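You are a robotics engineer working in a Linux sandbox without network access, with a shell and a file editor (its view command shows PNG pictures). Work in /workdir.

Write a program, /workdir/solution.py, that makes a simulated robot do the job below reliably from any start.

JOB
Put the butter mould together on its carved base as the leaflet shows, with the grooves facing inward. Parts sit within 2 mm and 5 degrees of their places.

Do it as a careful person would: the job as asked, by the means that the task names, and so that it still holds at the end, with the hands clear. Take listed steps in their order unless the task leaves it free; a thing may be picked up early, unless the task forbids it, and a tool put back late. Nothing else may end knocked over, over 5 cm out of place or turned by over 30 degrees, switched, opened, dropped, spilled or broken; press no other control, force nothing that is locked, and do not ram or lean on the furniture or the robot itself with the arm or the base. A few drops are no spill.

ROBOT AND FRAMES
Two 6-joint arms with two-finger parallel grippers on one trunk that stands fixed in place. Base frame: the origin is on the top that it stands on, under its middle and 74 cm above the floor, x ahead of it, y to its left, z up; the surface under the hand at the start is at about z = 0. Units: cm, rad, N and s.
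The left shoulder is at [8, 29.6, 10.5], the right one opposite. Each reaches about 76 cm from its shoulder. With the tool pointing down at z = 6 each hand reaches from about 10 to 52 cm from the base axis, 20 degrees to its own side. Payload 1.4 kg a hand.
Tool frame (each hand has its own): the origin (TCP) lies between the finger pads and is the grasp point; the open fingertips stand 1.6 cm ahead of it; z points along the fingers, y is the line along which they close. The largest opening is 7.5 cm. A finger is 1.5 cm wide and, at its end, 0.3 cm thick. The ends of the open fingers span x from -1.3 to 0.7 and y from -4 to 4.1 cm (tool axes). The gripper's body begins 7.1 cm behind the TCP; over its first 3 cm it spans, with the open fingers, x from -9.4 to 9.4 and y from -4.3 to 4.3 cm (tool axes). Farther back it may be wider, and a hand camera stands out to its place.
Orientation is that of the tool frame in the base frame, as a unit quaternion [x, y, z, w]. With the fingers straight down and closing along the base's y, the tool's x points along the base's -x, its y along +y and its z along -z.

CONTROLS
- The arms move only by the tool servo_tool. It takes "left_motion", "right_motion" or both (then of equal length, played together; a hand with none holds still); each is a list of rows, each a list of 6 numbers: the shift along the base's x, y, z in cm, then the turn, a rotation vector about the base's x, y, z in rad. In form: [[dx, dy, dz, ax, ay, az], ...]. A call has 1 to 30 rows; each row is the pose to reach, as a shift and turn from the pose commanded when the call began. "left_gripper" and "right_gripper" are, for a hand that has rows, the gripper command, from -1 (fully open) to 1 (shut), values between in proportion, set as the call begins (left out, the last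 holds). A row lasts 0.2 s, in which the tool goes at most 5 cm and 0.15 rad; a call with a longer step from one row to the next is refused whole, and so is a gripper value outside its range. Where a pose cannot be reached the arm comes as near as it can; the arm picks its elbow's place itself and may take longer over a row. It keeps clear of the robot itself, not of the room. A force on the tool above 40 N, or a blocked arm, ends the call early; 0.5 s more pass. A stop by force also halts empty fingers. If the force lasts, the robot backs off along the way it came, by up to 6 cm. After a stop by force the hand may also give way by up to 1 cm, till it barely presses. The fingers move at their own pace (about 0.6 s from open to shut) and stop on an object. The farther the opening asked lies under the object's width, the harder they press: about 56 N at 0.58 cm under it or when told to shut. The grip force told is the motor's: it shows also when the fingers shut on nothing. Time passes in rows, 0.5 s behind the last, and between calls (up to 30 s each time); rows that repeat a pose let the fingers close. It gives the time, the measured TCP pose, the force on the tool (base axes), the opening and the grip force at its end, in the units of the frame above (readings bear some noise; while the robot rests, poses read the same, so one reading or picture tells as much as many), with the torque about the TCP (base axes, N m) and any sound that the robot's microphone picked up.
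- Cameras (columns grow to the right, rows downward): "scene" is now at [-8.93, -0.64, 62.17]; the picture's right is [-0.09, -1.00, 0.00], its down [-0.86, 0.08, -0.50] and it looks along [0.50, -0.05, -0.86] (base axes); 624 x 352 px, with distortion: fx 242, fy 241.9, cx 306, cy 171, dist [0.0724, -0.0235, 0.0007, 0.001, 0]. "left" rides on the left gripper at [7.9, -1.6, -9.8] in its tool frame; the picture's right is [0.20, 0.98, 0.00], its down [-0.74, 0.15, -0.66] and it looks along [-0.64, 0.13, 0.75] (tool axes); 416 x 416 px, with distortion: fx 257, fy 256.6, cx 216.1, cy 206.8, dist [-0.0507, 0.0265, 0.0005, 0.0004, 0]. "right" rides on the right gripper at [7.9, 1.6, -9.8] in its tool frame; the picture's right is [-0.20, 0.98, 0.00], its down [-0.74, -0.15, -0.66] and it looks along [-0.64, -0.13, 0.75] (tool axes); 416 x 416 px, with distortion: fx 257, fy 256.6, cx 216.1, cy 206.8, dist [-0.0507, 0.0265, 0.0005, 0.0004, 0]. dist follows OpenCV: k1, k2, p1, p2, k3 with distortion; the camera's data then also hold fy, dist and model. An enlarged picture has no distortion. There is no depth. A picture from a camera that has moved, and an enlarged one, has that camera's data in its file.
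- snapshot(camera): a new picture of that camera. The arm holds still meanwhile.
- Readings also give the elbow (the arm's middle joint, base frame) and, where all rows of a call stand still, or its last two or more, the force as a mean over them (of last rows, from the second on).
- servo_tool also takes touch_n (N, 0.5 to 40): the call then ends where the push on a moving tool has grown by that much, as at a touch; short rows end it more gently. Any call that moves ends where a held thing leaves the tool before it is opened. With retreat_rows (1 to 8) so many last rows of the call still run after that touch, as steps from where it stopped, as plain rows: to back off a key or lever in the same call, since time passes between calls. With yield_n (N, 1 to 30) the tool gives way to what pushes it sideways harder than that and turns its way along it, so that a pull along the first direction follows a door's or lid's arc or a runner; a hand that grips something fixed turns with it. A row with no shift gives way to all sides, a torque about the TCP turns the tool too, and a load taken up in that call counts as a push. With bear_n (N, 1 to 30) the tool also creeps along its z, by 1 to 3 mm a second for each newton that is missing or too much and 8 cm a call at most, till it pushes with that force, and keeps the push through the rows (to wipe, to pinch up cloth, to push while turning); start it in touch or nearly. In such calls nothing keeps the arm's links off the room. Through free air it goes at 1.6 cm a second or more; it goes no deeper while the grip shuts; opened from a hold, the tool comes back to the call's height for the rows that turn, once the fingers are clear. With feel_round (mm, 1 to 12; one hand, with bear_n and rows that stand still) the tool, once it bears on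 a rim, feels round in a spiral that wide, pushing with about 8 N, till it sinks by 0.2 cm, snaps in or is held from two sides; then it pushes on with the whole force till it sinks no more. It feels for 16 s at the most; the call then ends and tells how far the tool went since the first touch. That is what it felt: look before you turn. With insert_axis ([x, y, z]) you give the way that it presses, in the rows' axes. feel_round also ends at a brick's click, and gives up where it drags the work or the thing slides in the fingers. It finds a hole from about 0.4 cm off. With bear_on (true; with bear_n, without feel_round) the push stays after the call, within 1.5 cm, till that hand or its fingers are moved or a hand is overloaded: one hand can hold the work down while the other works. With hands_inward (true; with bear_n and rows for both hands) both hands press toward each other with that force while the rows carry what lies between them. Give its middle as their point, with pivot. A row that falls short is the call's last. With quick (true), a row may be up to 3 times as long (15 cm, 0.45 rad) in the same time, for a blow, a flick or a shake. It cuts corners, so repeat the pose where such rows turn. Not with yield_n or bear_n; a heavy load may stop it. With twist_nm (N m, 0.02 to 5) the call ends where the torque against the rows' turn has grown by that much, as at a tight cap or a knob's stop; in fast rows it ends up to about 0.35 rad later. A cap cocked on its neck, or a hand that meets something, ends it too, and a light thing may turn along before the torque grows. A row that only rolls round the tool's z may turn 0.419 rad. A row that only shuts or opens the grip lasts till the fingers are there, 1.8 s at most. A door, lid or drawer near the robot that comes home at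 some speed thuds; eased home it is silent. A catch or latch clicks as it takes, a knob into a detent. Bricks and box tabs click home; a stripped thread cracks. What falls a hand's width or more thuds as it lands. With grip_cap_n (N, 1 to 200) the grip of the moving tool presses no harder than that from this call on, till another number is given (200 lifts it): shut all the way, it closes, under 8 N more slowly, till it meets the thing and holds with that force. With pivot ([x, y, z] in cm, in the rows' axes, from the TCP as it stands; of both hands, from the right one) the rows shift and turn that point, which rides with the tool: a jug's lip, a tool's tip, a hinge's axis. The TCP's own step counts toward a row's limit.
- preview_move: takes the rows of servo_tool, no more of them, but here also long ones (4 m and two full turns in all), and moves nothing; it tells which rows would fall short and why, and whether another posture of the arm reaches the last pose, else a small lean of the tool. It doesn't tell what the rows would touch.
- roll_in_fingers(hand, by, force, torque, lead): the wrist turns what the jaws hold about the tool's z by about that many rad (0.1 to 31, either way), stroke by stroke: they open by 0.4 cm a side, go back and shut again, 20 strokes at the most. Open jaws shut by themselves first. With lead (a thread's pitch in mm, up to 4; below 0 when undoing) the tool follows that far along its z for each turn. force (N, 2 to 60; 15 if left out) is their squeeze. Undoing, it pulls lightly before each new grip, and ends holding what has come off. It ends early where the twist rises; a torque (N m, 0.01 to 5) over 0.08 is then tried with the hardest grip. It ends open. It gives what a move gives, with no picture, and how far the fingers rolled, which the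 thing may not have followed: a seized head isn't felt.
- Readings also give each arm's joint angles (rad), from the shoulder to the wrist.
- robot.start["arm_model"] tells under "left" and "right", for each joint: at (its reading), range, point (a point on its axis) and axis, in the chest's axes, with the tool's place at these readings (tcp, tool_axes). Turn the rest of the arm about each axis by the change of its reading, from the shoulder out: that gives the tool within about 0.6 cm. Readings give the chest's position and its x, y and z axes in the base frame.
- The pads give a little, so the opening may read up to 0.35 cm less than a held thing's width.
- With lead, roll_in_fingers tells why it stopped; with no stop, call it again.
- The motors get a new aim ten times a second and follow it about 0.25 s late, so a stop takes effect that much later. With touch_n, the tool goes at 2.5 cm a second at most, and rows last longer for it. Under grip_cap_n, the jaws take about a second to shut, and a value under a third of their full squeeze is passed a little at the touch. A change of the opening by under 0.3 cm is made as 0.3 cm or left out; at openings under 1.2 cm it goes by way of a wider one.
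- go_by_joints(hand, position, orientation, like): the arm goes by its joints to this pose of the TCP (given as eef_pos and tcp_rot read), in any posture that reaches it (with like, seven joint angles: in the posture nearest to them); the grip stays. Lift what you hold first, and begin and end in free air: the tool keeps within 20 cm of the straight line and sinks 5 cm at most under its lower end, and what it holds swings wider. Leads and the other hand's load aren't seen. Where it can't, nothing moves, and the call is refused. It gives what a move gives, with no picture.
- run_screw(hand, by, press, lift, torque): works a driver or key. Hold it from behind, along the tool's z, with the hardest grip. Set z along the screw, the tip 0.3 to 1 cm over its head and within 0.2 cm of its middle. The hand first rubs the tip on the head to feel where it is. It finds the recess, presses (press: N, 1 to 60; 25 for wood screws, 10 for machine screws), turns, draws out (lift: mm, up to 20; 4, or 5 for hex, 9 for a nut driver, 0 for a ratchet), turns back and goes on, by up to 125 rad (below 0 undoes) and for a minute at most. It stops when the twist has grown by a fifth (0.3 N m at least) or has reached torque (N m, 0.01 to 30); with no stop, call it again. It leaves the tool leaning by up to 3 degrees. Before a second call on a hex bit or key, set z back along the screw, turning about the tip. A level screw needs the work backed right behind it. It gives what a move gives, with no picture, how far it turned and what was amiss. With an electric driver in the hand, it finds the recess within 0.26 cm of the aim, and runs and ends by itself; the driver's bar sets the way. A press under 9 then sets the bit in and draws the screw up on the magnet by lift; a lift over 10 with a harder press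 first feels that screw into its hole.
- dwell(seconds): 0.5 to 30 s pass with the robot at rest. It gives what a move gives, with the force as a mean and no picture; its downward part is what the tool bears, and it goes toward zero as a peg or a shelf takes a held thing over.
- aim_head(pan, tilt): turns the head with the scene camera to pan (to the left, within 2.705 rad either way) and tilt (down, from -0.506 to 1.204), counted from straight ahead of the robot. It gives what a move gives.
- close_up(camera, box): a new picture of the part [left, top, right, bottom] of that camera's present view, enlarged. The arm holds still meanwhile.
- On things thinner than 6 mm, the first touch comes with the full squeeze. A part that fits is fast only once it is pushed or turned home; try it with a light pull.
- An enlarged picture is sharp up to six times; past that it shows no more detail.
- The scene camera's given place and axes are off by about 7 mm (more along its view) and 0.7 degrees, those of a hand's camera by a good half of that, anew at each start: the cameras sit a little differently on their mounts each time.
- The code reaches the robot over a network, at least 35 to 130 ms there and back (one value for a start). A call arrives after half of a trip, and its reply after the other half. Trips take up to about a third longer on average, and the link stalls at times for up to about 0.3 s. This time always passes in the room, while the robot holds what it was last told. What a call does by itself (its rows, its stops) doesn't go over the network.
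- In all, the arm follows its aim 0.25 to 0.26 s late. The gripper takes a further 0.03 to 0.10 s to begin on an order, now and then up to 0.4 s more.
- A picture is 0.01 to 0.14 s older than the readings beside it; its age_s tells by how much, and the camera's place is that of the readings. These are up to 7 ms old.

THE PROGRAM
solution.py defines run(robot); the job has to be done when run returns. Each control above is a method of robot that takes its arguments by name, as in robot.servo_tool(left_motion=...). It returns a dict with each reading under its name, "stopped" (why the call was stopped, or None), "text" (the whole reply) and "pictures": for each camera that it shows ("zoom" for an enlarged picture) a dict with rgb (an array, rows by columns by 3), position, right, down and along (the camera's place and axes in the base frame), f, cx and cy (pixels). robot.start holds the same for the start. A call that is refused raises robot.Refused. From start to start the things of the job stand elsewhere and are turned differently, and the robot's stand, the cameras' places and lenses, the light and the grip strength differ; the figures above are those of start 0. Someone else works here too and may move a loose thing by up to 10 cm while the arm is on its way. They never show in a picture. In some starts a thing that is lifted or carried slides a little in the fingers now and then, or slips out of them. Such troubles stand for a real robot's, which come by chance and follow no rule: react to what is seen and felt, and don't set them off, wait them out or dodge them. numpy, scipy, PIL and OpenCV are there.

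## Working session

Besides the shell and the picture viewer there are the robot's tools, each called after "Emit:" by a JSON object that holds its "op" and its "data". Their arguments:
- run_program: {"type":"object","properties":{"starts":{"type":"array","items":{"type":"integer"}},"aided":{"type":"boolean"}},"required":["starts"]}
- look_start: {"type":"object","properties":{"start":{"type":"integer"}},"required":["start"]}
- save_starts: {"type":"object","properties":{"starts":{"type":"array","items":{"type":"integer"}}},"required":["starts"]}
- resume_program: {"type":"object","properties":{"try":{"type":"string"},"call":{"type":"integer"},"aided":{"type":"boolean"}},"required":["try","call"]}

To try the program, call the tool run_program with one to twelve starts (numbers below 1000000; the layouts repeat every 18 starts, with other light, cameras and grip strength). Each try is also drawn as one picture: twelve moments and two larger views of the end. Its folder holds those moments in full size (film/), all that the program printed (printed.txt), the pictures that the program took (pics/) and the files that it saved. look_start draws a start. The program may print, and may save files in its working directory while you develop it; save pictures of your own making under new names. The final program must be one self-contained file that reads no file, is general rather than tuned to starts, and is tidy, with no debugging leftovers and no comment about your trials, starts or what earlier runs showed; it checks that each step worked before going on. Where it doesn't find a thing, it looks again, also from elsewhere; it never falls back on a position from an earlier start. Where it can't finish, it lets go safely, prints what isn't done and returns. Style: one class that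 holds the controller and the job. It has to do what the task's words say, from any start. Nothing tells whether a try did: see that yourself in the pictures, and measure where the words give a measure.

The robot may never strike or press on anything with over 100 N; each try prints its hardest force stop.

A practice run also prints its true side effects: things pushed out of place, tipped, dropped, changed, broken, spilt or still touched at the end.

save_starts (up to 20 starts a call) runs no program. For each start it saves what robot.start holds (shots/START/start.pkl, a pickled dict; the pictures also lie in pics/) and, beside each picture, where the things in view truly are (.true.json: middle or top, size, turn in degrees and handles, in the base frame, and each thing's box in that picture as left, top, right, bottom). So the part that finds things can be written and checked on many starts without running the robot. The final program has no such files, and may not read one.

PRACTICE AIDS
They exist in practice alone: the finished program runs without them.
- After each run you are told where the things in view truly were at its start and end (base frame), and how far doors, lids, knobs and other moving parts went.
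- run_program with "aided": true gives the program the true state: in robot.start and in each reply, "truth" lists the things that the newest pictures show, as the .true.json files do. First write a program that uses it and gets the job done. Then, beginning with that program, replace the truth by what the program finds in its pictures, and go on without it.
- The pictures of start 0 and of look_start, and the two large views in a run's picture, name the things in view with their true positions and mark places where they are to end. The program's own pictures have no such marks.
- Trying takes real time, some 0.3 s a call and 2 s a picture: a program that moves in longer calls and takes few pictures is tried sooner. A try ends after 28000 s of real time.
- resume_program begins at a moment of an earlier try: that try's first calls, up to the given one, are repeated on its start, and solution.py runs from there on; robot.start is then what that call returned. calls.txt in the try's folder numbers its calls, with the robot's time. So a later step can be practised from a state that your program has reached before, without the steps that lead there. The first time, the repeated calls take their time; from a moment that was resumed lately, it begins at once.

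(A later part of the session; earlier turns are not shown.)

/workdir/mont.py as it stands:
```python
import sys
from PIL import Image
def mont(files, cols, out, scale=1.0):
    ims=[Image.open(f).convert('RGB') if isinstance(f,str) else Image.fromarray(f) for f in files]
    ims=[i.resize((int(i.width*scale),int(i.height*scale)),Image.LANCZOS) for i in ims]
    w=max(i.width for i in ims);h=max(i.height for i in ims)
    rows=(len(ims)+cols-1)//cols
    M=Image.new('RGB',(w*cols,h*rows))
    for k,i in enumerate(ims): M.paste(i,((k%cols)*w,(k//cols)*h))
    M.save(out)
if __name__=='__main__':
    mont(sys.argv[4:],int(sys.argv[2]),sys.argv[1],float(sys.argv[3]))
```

View /workdir/tmp/a.png

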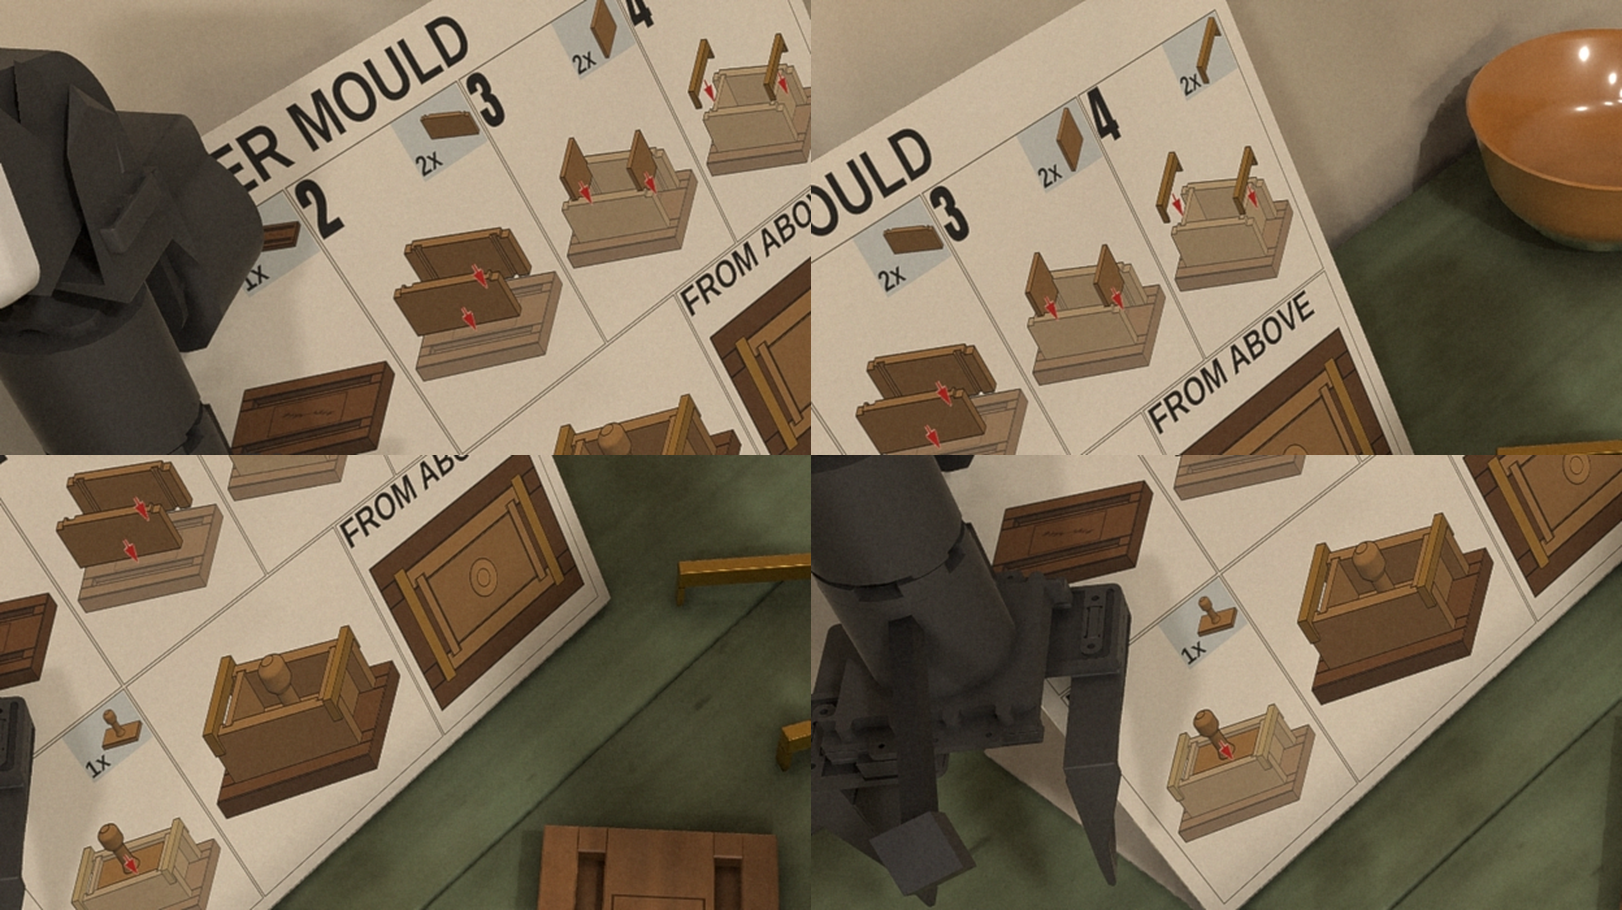

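View /workdir/tmp/b.png

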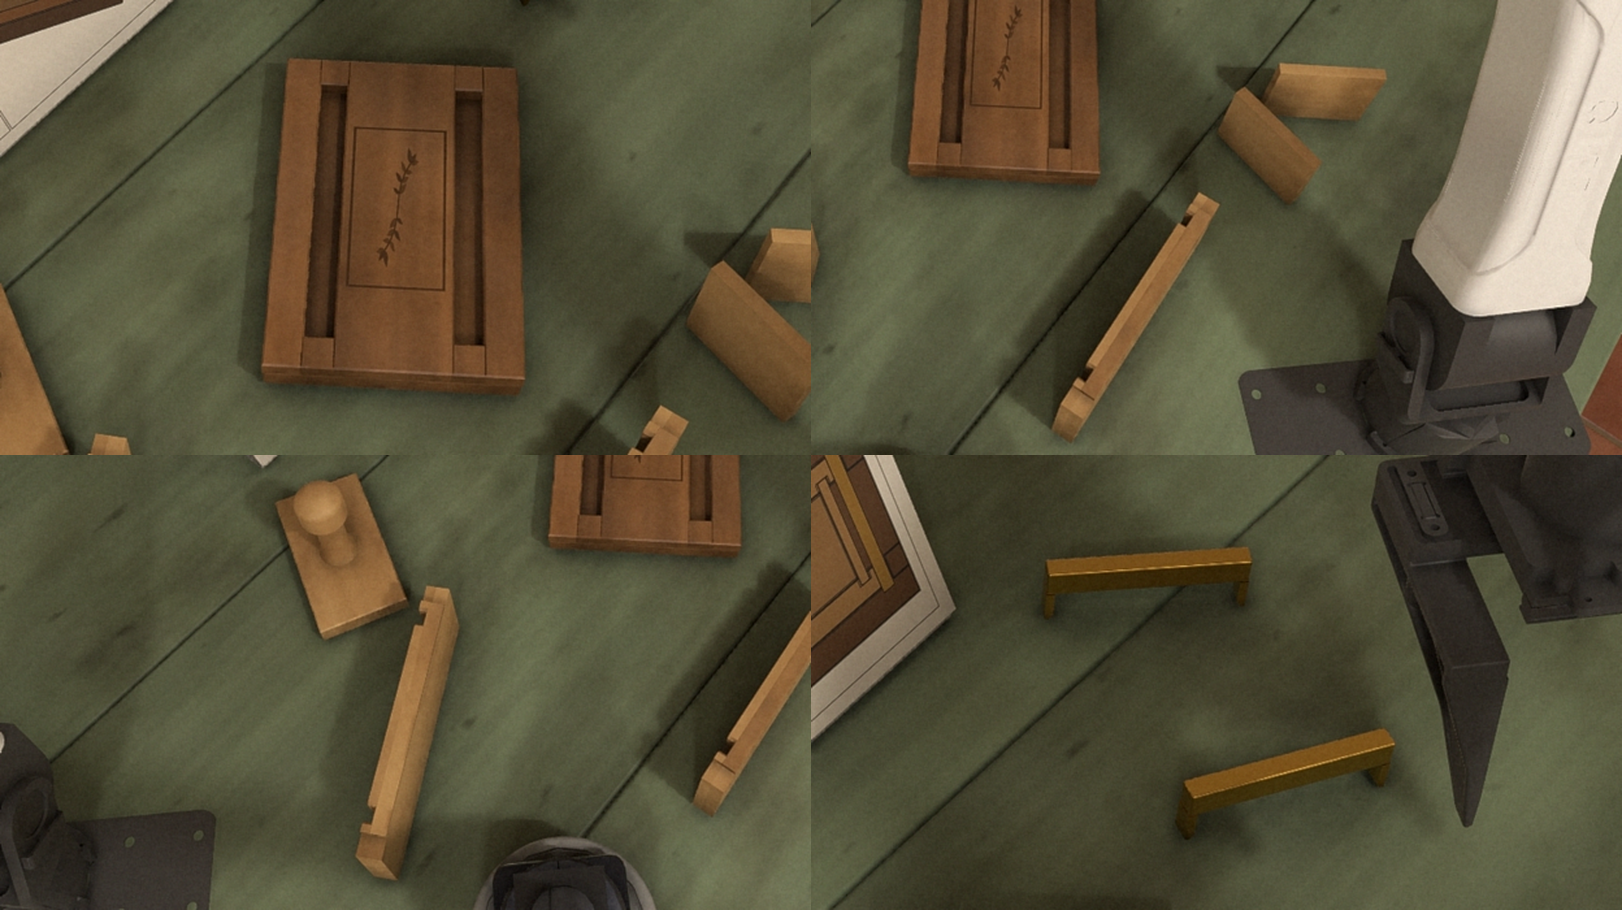

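```bash
cd /workdir; python3 mont.py tmp/a.png 3 1 shots/{0,1,2,3,4,5,6,7,8}/pics/000_scene.png;  python3 mont.py tmp/b.png 3 1 shots/{9,10,11,12,13,14,15,16,17}/pics/000_scene.png; python3 - <<'EOF'
import pickle,json
for s in range(18):
    st=pickle.load(open(f'shots/{s}/start.pkl','rb'))
    t=json.load(open(f'shots/{s}/pics/000_scene.true.json'))['things']
    print('==',s,st['left_eef_pos'],st['right_eef_pos'],st['head pan, tilt'],st['pictures']['scene']['position'],st['pictures']['scene']['f'],st['pictures']['left']['f'],st['chest position'])
    print('   ','; '.join(f"{o['name'].split()[-1]} {o['centre'][0]},{o['centre'][1]} {o['yaw']:.0f} {o['size'] if (s<3 or o['name'].split()[-1] in('base',)) else ''}" for o in t))
EOF
```

```text
== 0 [29.98, 24.26, 11.47] [39.72, -29.68, 11.87] [-0.091, 1.044] [-8.93 -0.64 62.17] 242.0 257.0 [0.02, -0.01, 10.5]
    base 33.6,-8.9 -9 [19.6, 12.8, 2.2]; side 12.6,-14.0 -41 [16.0, 1.4, 6.2]; board 23.5,-25.0 -60 [0.8, 6.9, 5.4]; tie 50.4,-23.1 14 [1.1, 9.7, 2.6]; side 12.3,7.9 -15 [16.0, 1.4, 6.2]; board 27.3,-29.7 -10 [0.8, 6.9, 5.4]; tie 63.9,-19.1 180 [1.1, 9.7, 2.6]; plunger 25.7,12.9 -161 [10.6, 5.8, 8.4]; leaflet 55.2,11.3 -43 [42.0, 19.3, 26.5]; crock 14.1,52.3 -30 [11.0, 11.0, 12.0]
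== 1 [39.9, 29.69, 12.25] [30.48, -29.78, 12.52] [0.538, 0.822] [-8.69  4.36 63.91] 274.7 257.0 [-0.01, 0.01, 10.5]
    base 30.2,32.6 -49 [19.6, 12.8, 2.2]; side 53.7,39.7 -130 [16.0, 1.4, 6.2]; board 26.6,12.2 -170 [0.8, 6.9, 5.4]; tie 31.6,1.7 -13 [1.1, 9.7, 2.6]; side 58.8,35.3 -148 [16.0, 1.4, 6.2]; board 25.1,-3.6 -137 [0.8, 6.9, 5.4]; tie 44.7,9.4 162 [1.1, 9.7, 2.6]; plunger 61.2,24.0 -140 [10.6, 5.8, 8.4]; bowl 23.5,-43.3 135 [20.0, 20.0, 7.2]; leaflet 63.4,-0.9 -136 [42.0, 19.3, 26.5]
== 2 [38.72, 22.08, 12.54] [39.77, -29.66, 11.79] [-0.325, 0.993] [-8.94 -2.38 62.54] 217.5 257.0 [-0.0, 0.0, 10.5]
    base 34.4,-16.7 44 [19.6, 12.8, 2.2]; side 8.8,-10.9 -6 [16.0, 1.4, 6.2]; board 37.2,-31.5 -31 [0.8, 6.9, 5.4]; tie 48.8,-28.9 62 [1.1, 9.7, 2.6]; side 17.7,-6.7 -36 [16.0, 1.4, 6.2]; board 42.3,-41.9 -52 [0.8, 6.9, 5.4]; tie 57.0,-41.2 164 [1.1, 9.7, 2.6]; plunger 20.7,15.5 58 [10.6, 5.8, 8.4]; leaflet 59.2,-4.2 -46 [42.0, 19.3, 26.5]; crock 14.1,45.3 -30 [11.0, 11.0, 12.0]
== 3 [30.6, 29.72, 12.6] [19.8, -62.56, 11.74] [-0.382, 0.988] [-9.05 -2.8  62.58] 254.6 257.0 [-0.0, 0.0, 10.49]
    base 36.5,-16.7 -141 [19.6, 12.8, 2.2]; side 17.8,-9.7 -30 ; board 46.2,-36.6 -75 ; tie 74.4,-30.3 -99 ; side 24.0,1.0 -26 ; board 56.3,-30.2 -45 ; tie 64.4,-35.8 -140 ; plunger 28.3,12.6 46 ; crock 21.2,45.3 -30 ; leaflet 57.4,1.1 -51 
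== 4 [30.66, 29.72, 17.91] [39.68, -29.72, 11.84] [-0.51, 0.972] [-9.37 -3.71 62.7 ] 224.0 257.0 [-0.03, -0.01, 10.51]
    base 30.3,-27.0 49 [19.6, 12.8, 2.2]; side 15.1,-4.8 -61 ; board 43.8,-31.7 -50 ; tie 40.7,-13.2 177 ; side 20.9,2.8 -31 ; board 50.1,-40.1 -37 ; tie 65.6,-28.2 -84 ; plunger 42.3,-0.3 149 ; crock 21.2,45.3 -30 ; leaflet 53.7,13.2 -45 
== 5 [30.57, 29.67, 12.78] [39.78, -29.74, 12.75] [-0.106, 0.993] [-8.58 -0.79 62.54] 219.9 257.0 [0.0, -0.02, 10.49]
    base 42.4,-12.8 -20 [19.6, 12.8, 2.2]; side 13.2,-16.9 -70 ; board 51.2,-31.3 -72 ; tie 68.9,-29.4 23 ; side 25.7,7.0 -38 ; board 57.8,-36.3 -56 ; tie 28.8,-21.5 35 ; plunger 38.9,21.7 83 ; crock 21.2,45.3 -30 ; leaflet 62.0,3.6 -45 
== 6 [30.67, 29.66, 17.88] [39.87, -29.69, 12.22] [-0.117, 1.096] [-9.34 -0.78 61.81] 224.8 257.0 [-0.01, 0.01, 10.5]
    base 25.4,-9.6 -140 [19.6, 12.8, 2.2]; side 3.7,-14.1 -36 ; board 35.4,-31.5 -53 ; tie 46.8,-22.2 16 ; side 10.7,4.5 -73 ; board 35.3,-38.9 -22 ; tie 16.2,-24.6 110 ; plunger 21.6,23.5 -43 ; crock 10.6,48.8 -30 ; leaflet 51.6,8.1 -44 
== 7 [39.66, 29.71, 11.36] [38.78, -22.05, 12.18] [0.531, 0.962] [-9.04  4.09 62.19] 289.1 257.0 [0.01, -0.0, 10.52]
    base 44.6,20.7 -28 [19.6, 12.8, 2.2]; side 51.3,50.1 -113 ; board 18.7,23.8 -144 ; tie 37.3,3.5 -164 ; side 63.1,32.1 -161 ; board 25.8,2.9 -113 ; tie 31.2,10.2 -33 ; plunger 30.3,37.6 122 ; bowl 23.5,-36.3 135 ; leaflet 60.0,0.9 -137 
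== 8 [30.54, 29.71, 12.6] [39.71, -29.69, 11.85] [-0.433, 1.063] [-9.68 -2.91 62.04] 250.6 257.0 [-0.02, -0.01, 10.51]
    base 46.7,-16.8 33 [19.6, 12.8, 2.2]; side 18.5,-17.1 -35 ; board 30.4,-31.6 -69 ; tie 27.8,-15.8 9 ; side 19.3,-4.8 -82 ; board 47.8,-40.2 -41 ; tie 54.7,-47.1 84 ; plunger 27.3,12.1 89 ; crock 21.2,45.3 -30 ; leaflet 61.9,1.6 -43 
== 9 [30.6, 29.71, 17.83] [39.69, -29.65, 11.89] [-0.077, 1.066] [-9.09 -0.53 62.02] 278.6 257.0 [-0.01, -0.01, 10.49]
    base 36.8,-3.8 146 [19.6, 12.8, 2.2]; side 10.4,2.0 -51 ; board 32.3,-30.7 -30 ; tie 56.2,-33.2 77 ; side 13.3,5.8 -45 ; board 40.6,-33.6 -5 ; tie 24.0,-10.2 -172 ; plunger 21.6,11.3 -127 ; leaflet 49.9,14.5 -46 ; crock 14.1,52.3 -30 
== 10 [29.51, 24.37, 14.67] [39.74, -29.72, 11.85] [-0.145, 1.031] [-8.89 -1.03 62.26] 244.8 257.0 [0.0, 0.01, 10.5]
    base 31.8,-18.2 -116 [19.6, 12.8, 2.2]; side 12.1,-10.0 -76 ; board 48.6,-21.0 -77 ; tie 45.5,-8.0 -149 ; side 14.6,2.4 -29 ; board 41.5,-30.1 -4 ; tie 56.5,-15.4 174 ; plunger 21.9,15.8 86 ; leaflet 53.2,11.2 -46 ; crock 14.1,52.3 -30 
== 11 [38.81, 22.03, 10.72] [39.72, -29.69, 11.85] [-0.12, 1.07] [-9.14 -0.82 61.99] 246.0 257.0 [0.01, 0.02, 10.5]
    base 39.1,-14.5 -78 [19.6, 12.8, 2.2]; side 14.1,-4.1 -37 ; board 44.6,-30.6 -71 ; tie 44.3,-40.3 -125 ; side 20.3,-2.5 -50 ; board 56.0,-30.3 -7 ; tie 65.7,-36.7 -114 ; plunger 29.5,3.7 135 ; crock 21.2,45.3 -30 ; leaflet 62.6,-1.8 -51 
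== 12 [39.48, 29.71, 11.76] [30.34, -29.72, 12.58] [0.548, 0.829] [-8.77  4.42 63.86] 244.9 257.0 [-0.01, -0.0, 10.5]
    base 43.6,18.6 121 [19.6, 12.8, 2.2]; side 43.6,40.6 -118 ; board 35.3,6.5 -172 ; tie 34.8,-4.4 69 ; side 59.8,33.7 -136 ; board 28.7,11.5 -132 ; tie 19.4,14.9 -33 ; plunger 64.1,24.8 -177 ; bowl 23.5,-43.3 135 ; leaflet 61.5,-3.4 -136 
== 13 [30.48, 29.69, 13.12] [39.64, -29.67, 12.38] [-0.435, 1.011] [-9.36 -3.09 62.41] 281.1 257.0 [0.01, -0.01, 10.5]
    base 36.3,-24.2 -176 [19.6, 12.8, 2.2]; side 12.3,-15.1 -43 ; board 49.2,-33.6 -33 ; tie 57.1,-19.1 -22 ; side 21.9,1.0 -38 ; board 58.6,-35.2 -30 ; tie 37.6,-2.7 46 ; plunger 25.6,10.7 -34 ; crock 21.2,45.3 -30 ; leaflet 59.5,6.0 -46 
== 14 [30.53, 29.67, 13.45] [39.47, -29.66, 12.1] [0.005, 1.066] [-9.070e+00  3.000e-02  6.201e+01] 245.5 257.0 [0.02, -0.01, 10.5]
    base 41.4,-13.8 -150 [19.6, 12.8, 2.2]; side 16.5,-9.5 -34 ; board 37.1,-34.8 -65 ; tie 56.2,-21.5 -38 ; side 20.4,-1.4 -45 ; board 54.9,-36.6 -69 ; tie 67.2,-28.6 66 ; plunger 31.2,3.4 -108 ; crock 21.2,45.3 -30 ; leaflet 60.7,4.7 -46 
== 15 [30.6, 29.68, 12.41] [39.76, -29.58, 11.73] [0.117, 0.965] [-8.41  0.89 62.76] 214.4 257.0 [0.0, -0.01, 10.49]
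    base 37.8,-15.7 150 [19.6, 12.8, 2.2]; side 13.4,-7.4 -35 ; board 50.6,-28.9 -84 ; tie 71.2,-26.7 63 ; side 19.7,1.8 -36 ; board 39.9,-37.6 -72 ; tie 60.6,-34.8 -139 ; plunger 31.9,5.5 -25 ; crock 21.2,45.3 -30 ; leaflet 56.7,6.8 -41 
== 16 [39.79, 29.66, 12.23] [30.6, -29.54, 12.37] [0.592, 0.974] [-9.7   4.23 62.69] 263.3 257.0 [0.01, -0.0, 10.51]
    base 41.6,10.4 -88 [19.6, 12.8, 2.2]; side 42.8,45.0 -134 ; board 19.6,10.4 -155 ; tie 24.1,27.5 -93 ; side 56.9,35.2 -123 ; board 29.6,-0.6 -145 ; tie 12.9,-0.7 158 ; plunger 59.7,21.2 157 ; bowl 23.5,-43.3 135 ; leaflet 60.2,-5.8 -135 
== 17 [30.61, 29.77, 12.57] [39.69, -29.7, 11.81] [-0.405, 0.958] [-8.93 -3.03 62.8 ] 285.7 257.0 [0.0, 0.01, 10.51]
    base 43.1,-11.7 33 [19.6, 12.8, 2.2]; side 15.3,-14.1 -31 ; board 42.8,-32.9 -39 ; tie 55.3,-17.7 159 ; side 30.3,10.9 -22 ; board 60.5,-36.1 -56 ; tie 73.6,-30.9 68 ; plunger 26.2,-26.2 96 ; crock 21.2,45.3 -30 ; leaflet 63.7,2.2 -44 
```

View /workdir/tmp/a.png

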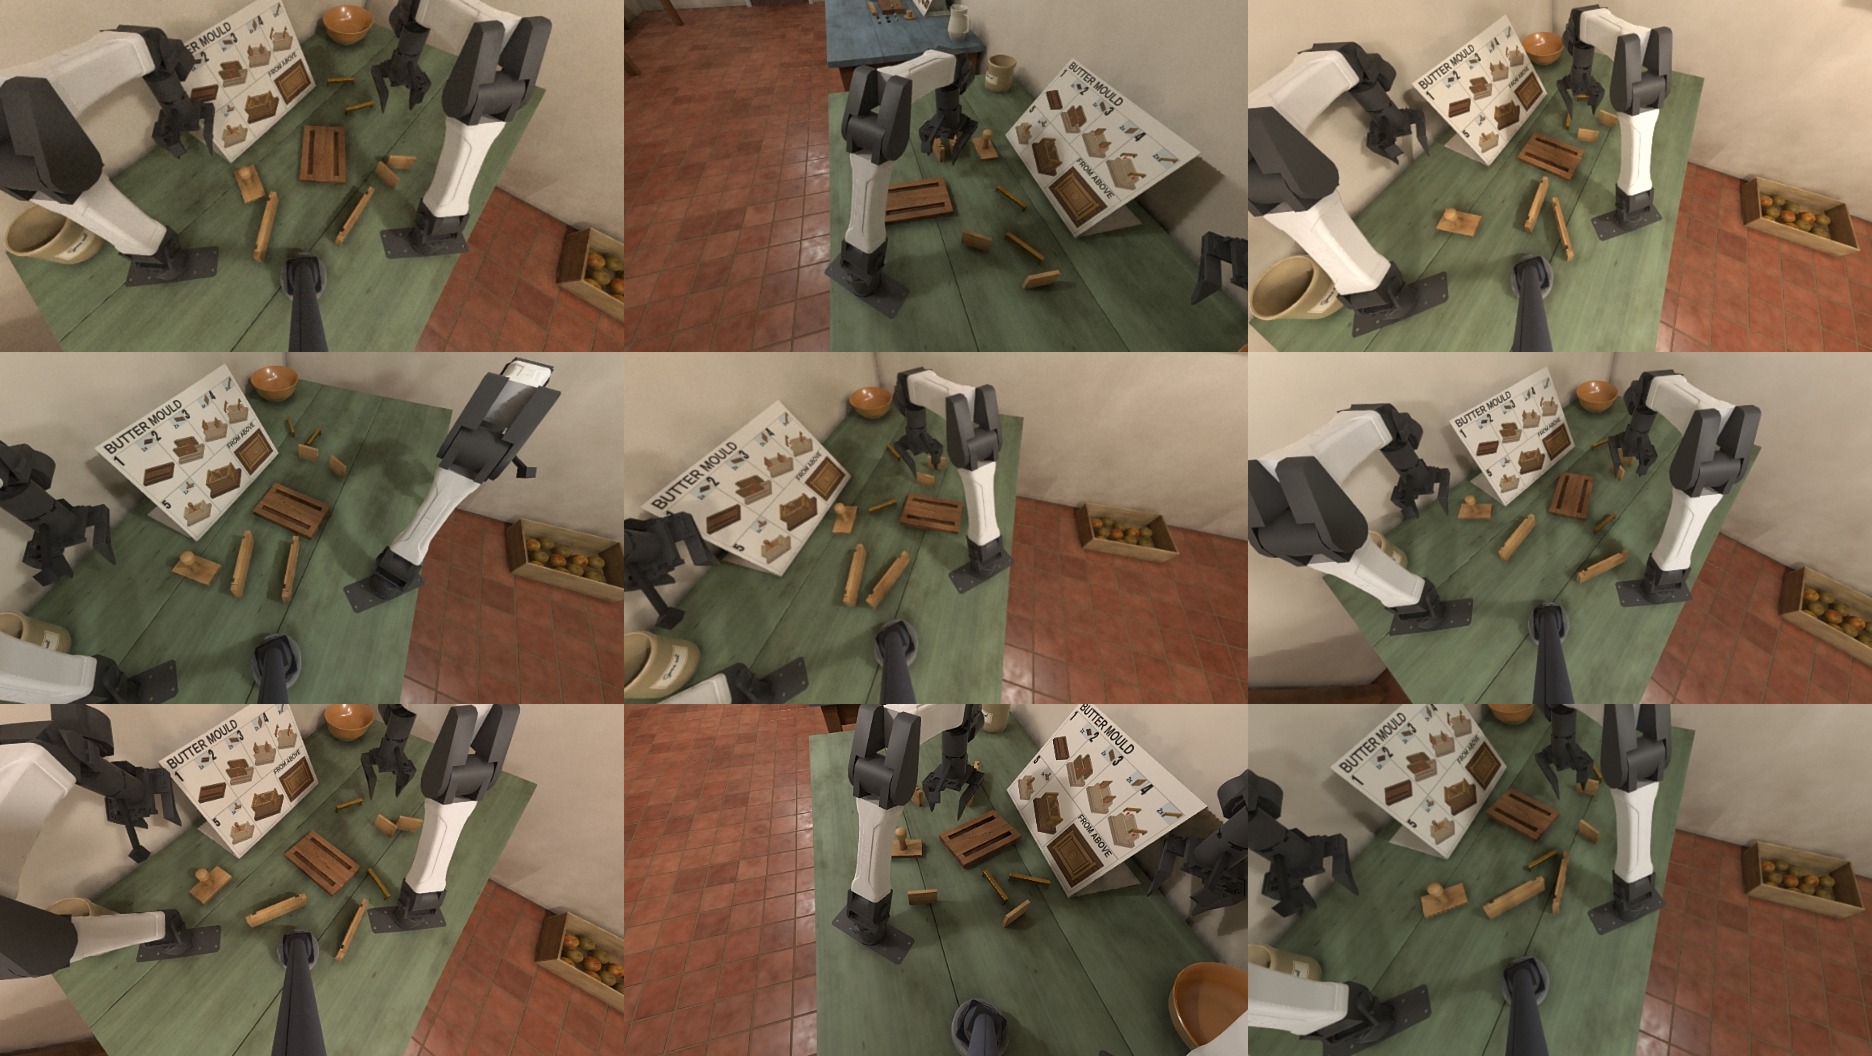

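View /workdir/tmp/b.png

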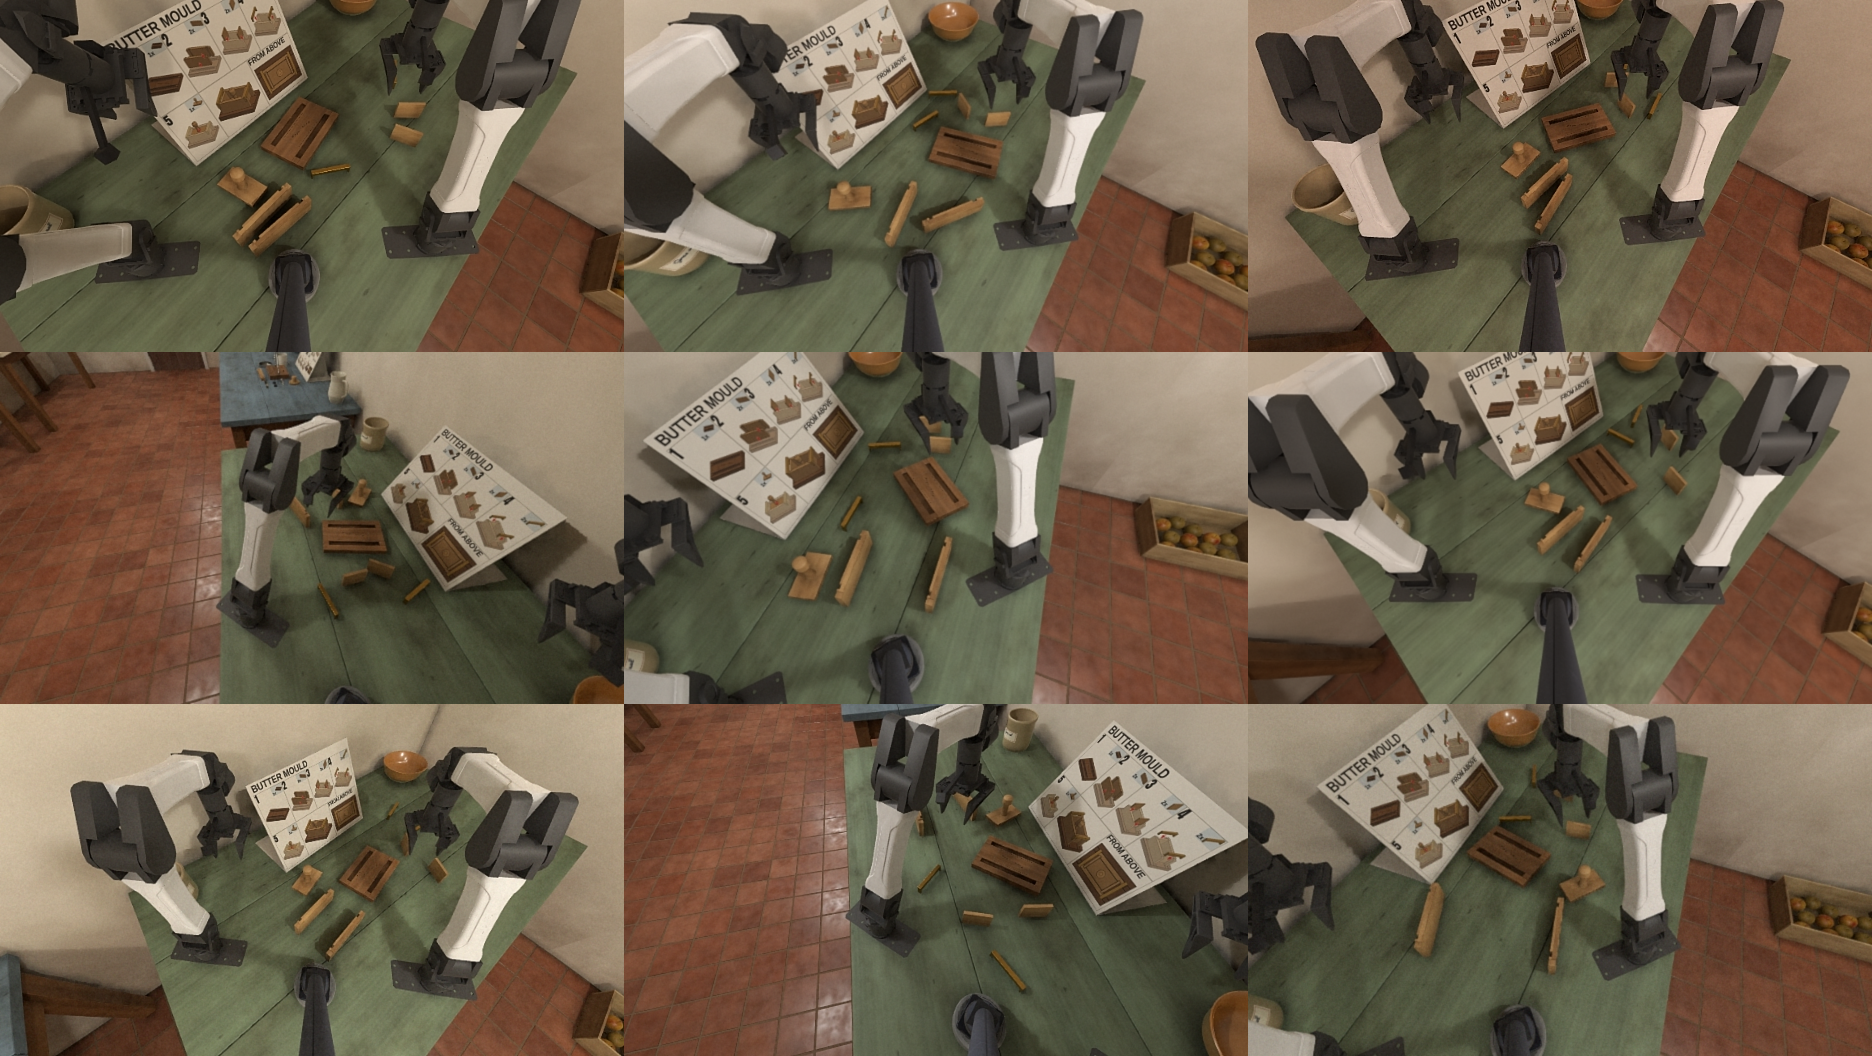

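```bash
cd /workdir
cat > exp_lib.py <<'EOF'
import numpy as np, pickle
from scipy.spatial.transform import Rotation as Ro
def rv(v): return Ro.from_rotvec(v).as_matrix()
def lg(R): return Ro.from_matrix(R).as_rotvec()
DOWN=np.diag([-1.,1,-1])
def Rz(a): return rv([0,0,a])
class H:
    def __init__(s,robot):
        s.r=robot; s.log=[]; s.last=robot.start
        s.cmd={h:(np.array(robot.start[h+'_eef_pos'],float),Ro.from_quat(robot.start[h+'_tcp_rot']).as_matrix()) for h in('left','right')}
        s.log.append(('start',{},{k:v for k,v in robot.start.items()},dict(s.cmd)))
    def call(s,name,**kw):
        r=getattr(s.r,name)(**kw)
        if 'time' in r and 'left_eef_pos' in r: s.last=r
        s.log.append([name,kw,r,dict(s.cmd)])
        return r
    def pose(s,h): return np.array(s.last[h+'_eef_pos']),Ro.from_quat(s.last[h+'_tcp_rot']).as_matrix()
    def go(s,h,p,R=None,step=3.0,rstep=0.12,hold=0,**kw):
        p0,R0=s.cmd[h]; p=np.array(p,float)
        if R is None: R=R0
        d=p-p0; w=lg(R@R0.T)
        n=max(1,int(np.ceil(max(np.linalg.norm(d)/step,np.linalg.norm(w)/rstep))))
        if n+hold>30:
            s.go(h,p0+d/2,rv(w/2)@R0,step,rstep); return s.go(h,p,R,step,rstep,hold,**kw)
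        rows=[list(map(float,np.r_[d,w]*min(1,(i+1)/n))) for i in range(n+hold)]
        s.cmd[h]=(p,R)
        return s.call('servo_tool',**{h+'_motion':rows},**kw)
    def save(s):
        pickle.dump(s.log,open('log.pkl','wb'))
EOF
cat > solution.py <<'EOF'
import sys; sys.path.insert(0,'/workdir')
from exp_lib import *
def run(robot):
    h=H(robot)
    def show(tag,r):
        p,R=h.pose('right'); pc,Rc=h.cmd['right']
        print(tag,r['time'],np.round(p-pc,2),np.round(np.degrees(lg(R@Rc.T)),2),r['right_force'],r['right_moment'],r['stopped'],list(r.get('pictures',{})))
    r=h.go('right',h.cmd['right'][0]+[0,0,6]); show('up',r); print(r['text'])
    r=h.call('preview_move',right_motion=[[30,0,-10,0,0,0]]); print(r)
    for p,yaw in [((32,-9,14),-9),((30,-9,10),60),((34,-10,12),130),((22,-14,14),-41),((14,-14,12),40),((14,-13,11),110),((20,-22,13),40),((46,-22,10),0),((47,-22,7),70)]:
        r=h.go('right',p,Rz(np.radians(yaw))@DOWN); show('go',r)
        r=h.call('dwell',seconds=1); show('dw',r)
        r=h.call('snapshot',camera='right')
    print(r.keys(), r['text'])
    h.go('right',(36,-15,14),Rz(0.4)@DOWN)
    for ax in range(3):
        for d in [.1]*8+[-.1]*16+[.1]*8:
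            p=h.cmd['right'][0].copy(); p[ax]+=d
            show('s%d'%ax,h.go('right',p))
    h.save()
EOF
```

```text
(no output)
```

Emit:
{"op": "run_program", "data": {"starts": [0], "aided": true}}

```text
start 0: the program ran to its end; ended at 117 s after 126 calls; force stops 0; side effects: none; picture: runs/003_start0/film.png
truly, at the start (base frame, cm): carved mould base middle [33.6, -8.9, 1.1], turned -9.0 degrees; grooved mould side middle [12.6, -14.0, 3.1], turned -41.0 degrees; mould end board middle [23.5, -25.0, 2.7], turned -60.0 degrees; brass tie middle [50.4, -23.1, 1.3], turned 14.0 degrees; grooved mould side middle [12.3, 7.9, 3.1], turned -15.0 degrees; mould end board middle [27.3, -29.7, 2.7], turned -10.0 degrees; brass tie middle [63.9, -19.1, 1.3], turned 180.0 degrees; butter plunger middle [25.7, 12.9, 4.2], turned -161.0 degrees; butter mould leaflet middle [55.2, 11.3, 13.3], turned -43.0 degrees; coarse salt crock middle [14.1, 52.3, 6.0], turned -30.0 degrees
truly, at the end (base frame, cm): carved mould base middle [33.6, -8.9, 1.1], turned -9.0 degrees; grooved mould side middle [10.2, -16.9, 0.7], turned -41.0 degrees; mould end board middle [23.5, -25.0, 2.7], turned -60.0 degrees; brass tie middle [50.4, -23.0, 1.3], turned 14.0 degrees; grooved mould side middle [12.3, 7.9, 3.1], turned -15.0 degrees; mould end board middle [27.3, -29.7, 2.7], turned -10.0 degrees; brass tie middle [63.9, -19.1, 1.3], turned 180.0 degrees; butter plunger middle [25.7, 12.9, 4.2], turned -161.0 degrees; butter mould leaflet middle [55.2, 11.3, 13.3], turned -43.0 degrees; coarse salt crock middle [14.1, 52.3, 6.0], turned -30.0 degrees
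.18 -0.31 -0.07] [-1.7, -0.5, -1.1] [0.05, 0.02, -0.04] None []
s2 97.8 [-0.06 -0.07 -3.49] [ 0.18 -0.31 -0.07] [0.9, 1.1, 0.2] [0.0, -0.01, -0.04] None []
s2 98.5 [-0.11 -0.06 -3.53] [ 0.16 -0.2   0.04] [-1.8, -0.3, -0.2] [0.03, -0.01, 0.02] None []
s2 99.3 [-0.09 -0.05 -3.43] [ 0.29 -0.29  0.04] [0.8, -0.7, 0.4] [-0.02, 0.01, 0.05] None []
s2 100.0 [-0.07 -0.04 -3.35] [ 0.29 -0.29  0.04] [-0.2, -0.2, 0.2] [0.04, 0.04, 0.01] None []
s2 100.8 [-0.05 -0.04 -3.35] [ 0.29 -0.29  0.04] [1.1, -0.1, 2.3] [-0.06, 0.03, 0.02] None []
s2 101.5 [-0.05 -0.04 -3.3 ] [ 0.29 -0.29  0.04] [-0.1, 0.0, 0.8] [-0.03, 0.05, -0.03] None []
s2 102.3 [-0.06 -0.03 -3.28] [ 0.29 -0.29  0.04] [0.4, -0.2, 1.6] [0.0, 0.07, 0.02] None []
s2 103.0 [-0.03 -0.02 -3.26] [ 0.32 -0.4   0.04] [-0.2, 0.6, 0.5] [0.0, 0.03, 0.02] None []
s2 103.8 [-0.13 -0.04 -3.4 ] [ 0.18 -0.31  0.04] [0.7, -0.2, 0.6] [0.0, 0.01, 0.01] None []
s2 104.5 [-0.1  -0.05 -3.41] [ 0.16 -0.2   0.04] [-4.3, -1.6, -1.1] [0.0, 0.01, -0.03] None []
s2 105.3 [-0.1  -0.03 -3.36] [ 0.18 -0.31  0.04] [2.2, 0.3, 0.8] [-0.02, 0.03, 0.0] None []
s2 106.0 [-0.03  0.02 -3.35] [ 0.29 -0.29  0.04] [0.1, -0.2, 0.4] [0.01, 0.03, 0.03] None []
s2 106.8 [-0.03  0.01 -3.3 ] [ 0.29 -0.29  0.04] [-0.1, -0.3, 1.6] [-0.01, 0.0, -0.02] None []
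s2 107.5 [-0.03  0.02 -3.27] [ 0.29 -0.29  0.04] [-0.5, 0.0, 0.7] [0.0, 0.0, 0.01] None []
s2 108.3 [-0.02  0.01 -3.24] [ 0.29 -0.29  0.04] [0.3, -0.3, 0.7] [-0.02, 0.02, -0.03] None []
s2 109.0 [-0.03  0.02 -3.21] [ 0.29 -0.29  0.04] [0.5, 0.5, 0.1] [-0.01, 0.03, 0.01] None []
s2 109.8 [-0.02  0.02 -3.2 ] [ 0.29 -0.29  0.04] [0.6, -0.4, 0.7] [-0.02, 0.0, -0.01] None []
s2 110.5 [-0.07 -0.02 -3.31] [ 0.29 -0.29  0.04] [2.8, 2.0, 1.5] [-0.02, 0.06, 0.01] None []
s2 111.2 [-0.08 -0.06 -3.41] [ 0.16 -0.2  -0.07] [-1.5, -0.3, 0.1] [0.05, -0.04, 0.01] None []
s2 112.0 [-0.1  -0.02 -3.51] [ 0.16 -0.2   0.04] [-0.2, 0.2, 0.5] [0.04, -0.03, 0.0] None []
s2 112.7 [-0.11 -0.02 -3.59] [ 0.14 -0.09  0.04] [-1.3, -0.1, -0.4] [0.02, 0.01, 0.0] None []
s2 113.5 [ 0.05 -0.01 -3.44] [ 0.32 -0.4  -0.07] [1.9, 0.7, 1.1] [-0.03, 0.0, -0.02] None []
s2 114.2 [-0.08  0.02 -3.5 ] [ 0.16 -0.2  -0.07] [-1.0, -1.1, -0.9] [0.03, 0.03, 0.03] None []
s2 115.0 [-0.05  0.03 -3.52] [ 0.16 -0.2  -0.07] [1.3, 0.1, 0.8] [0.02, 0.0, -0.02] None []
s2 115.7 [-0.04  0.03 -3.57] [ 0.16 -0.2  -0.07] [-1.5, -0.2, -0.7] [-0.02, -0.02, -0.02] None []
s2 116.5 [-0.09  0.   -3.6 ] [ 0.16 -0.2  -0.07] [-0.4, -1.4, -1.3] [-0.01, -0.03, 0.0] None []
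```

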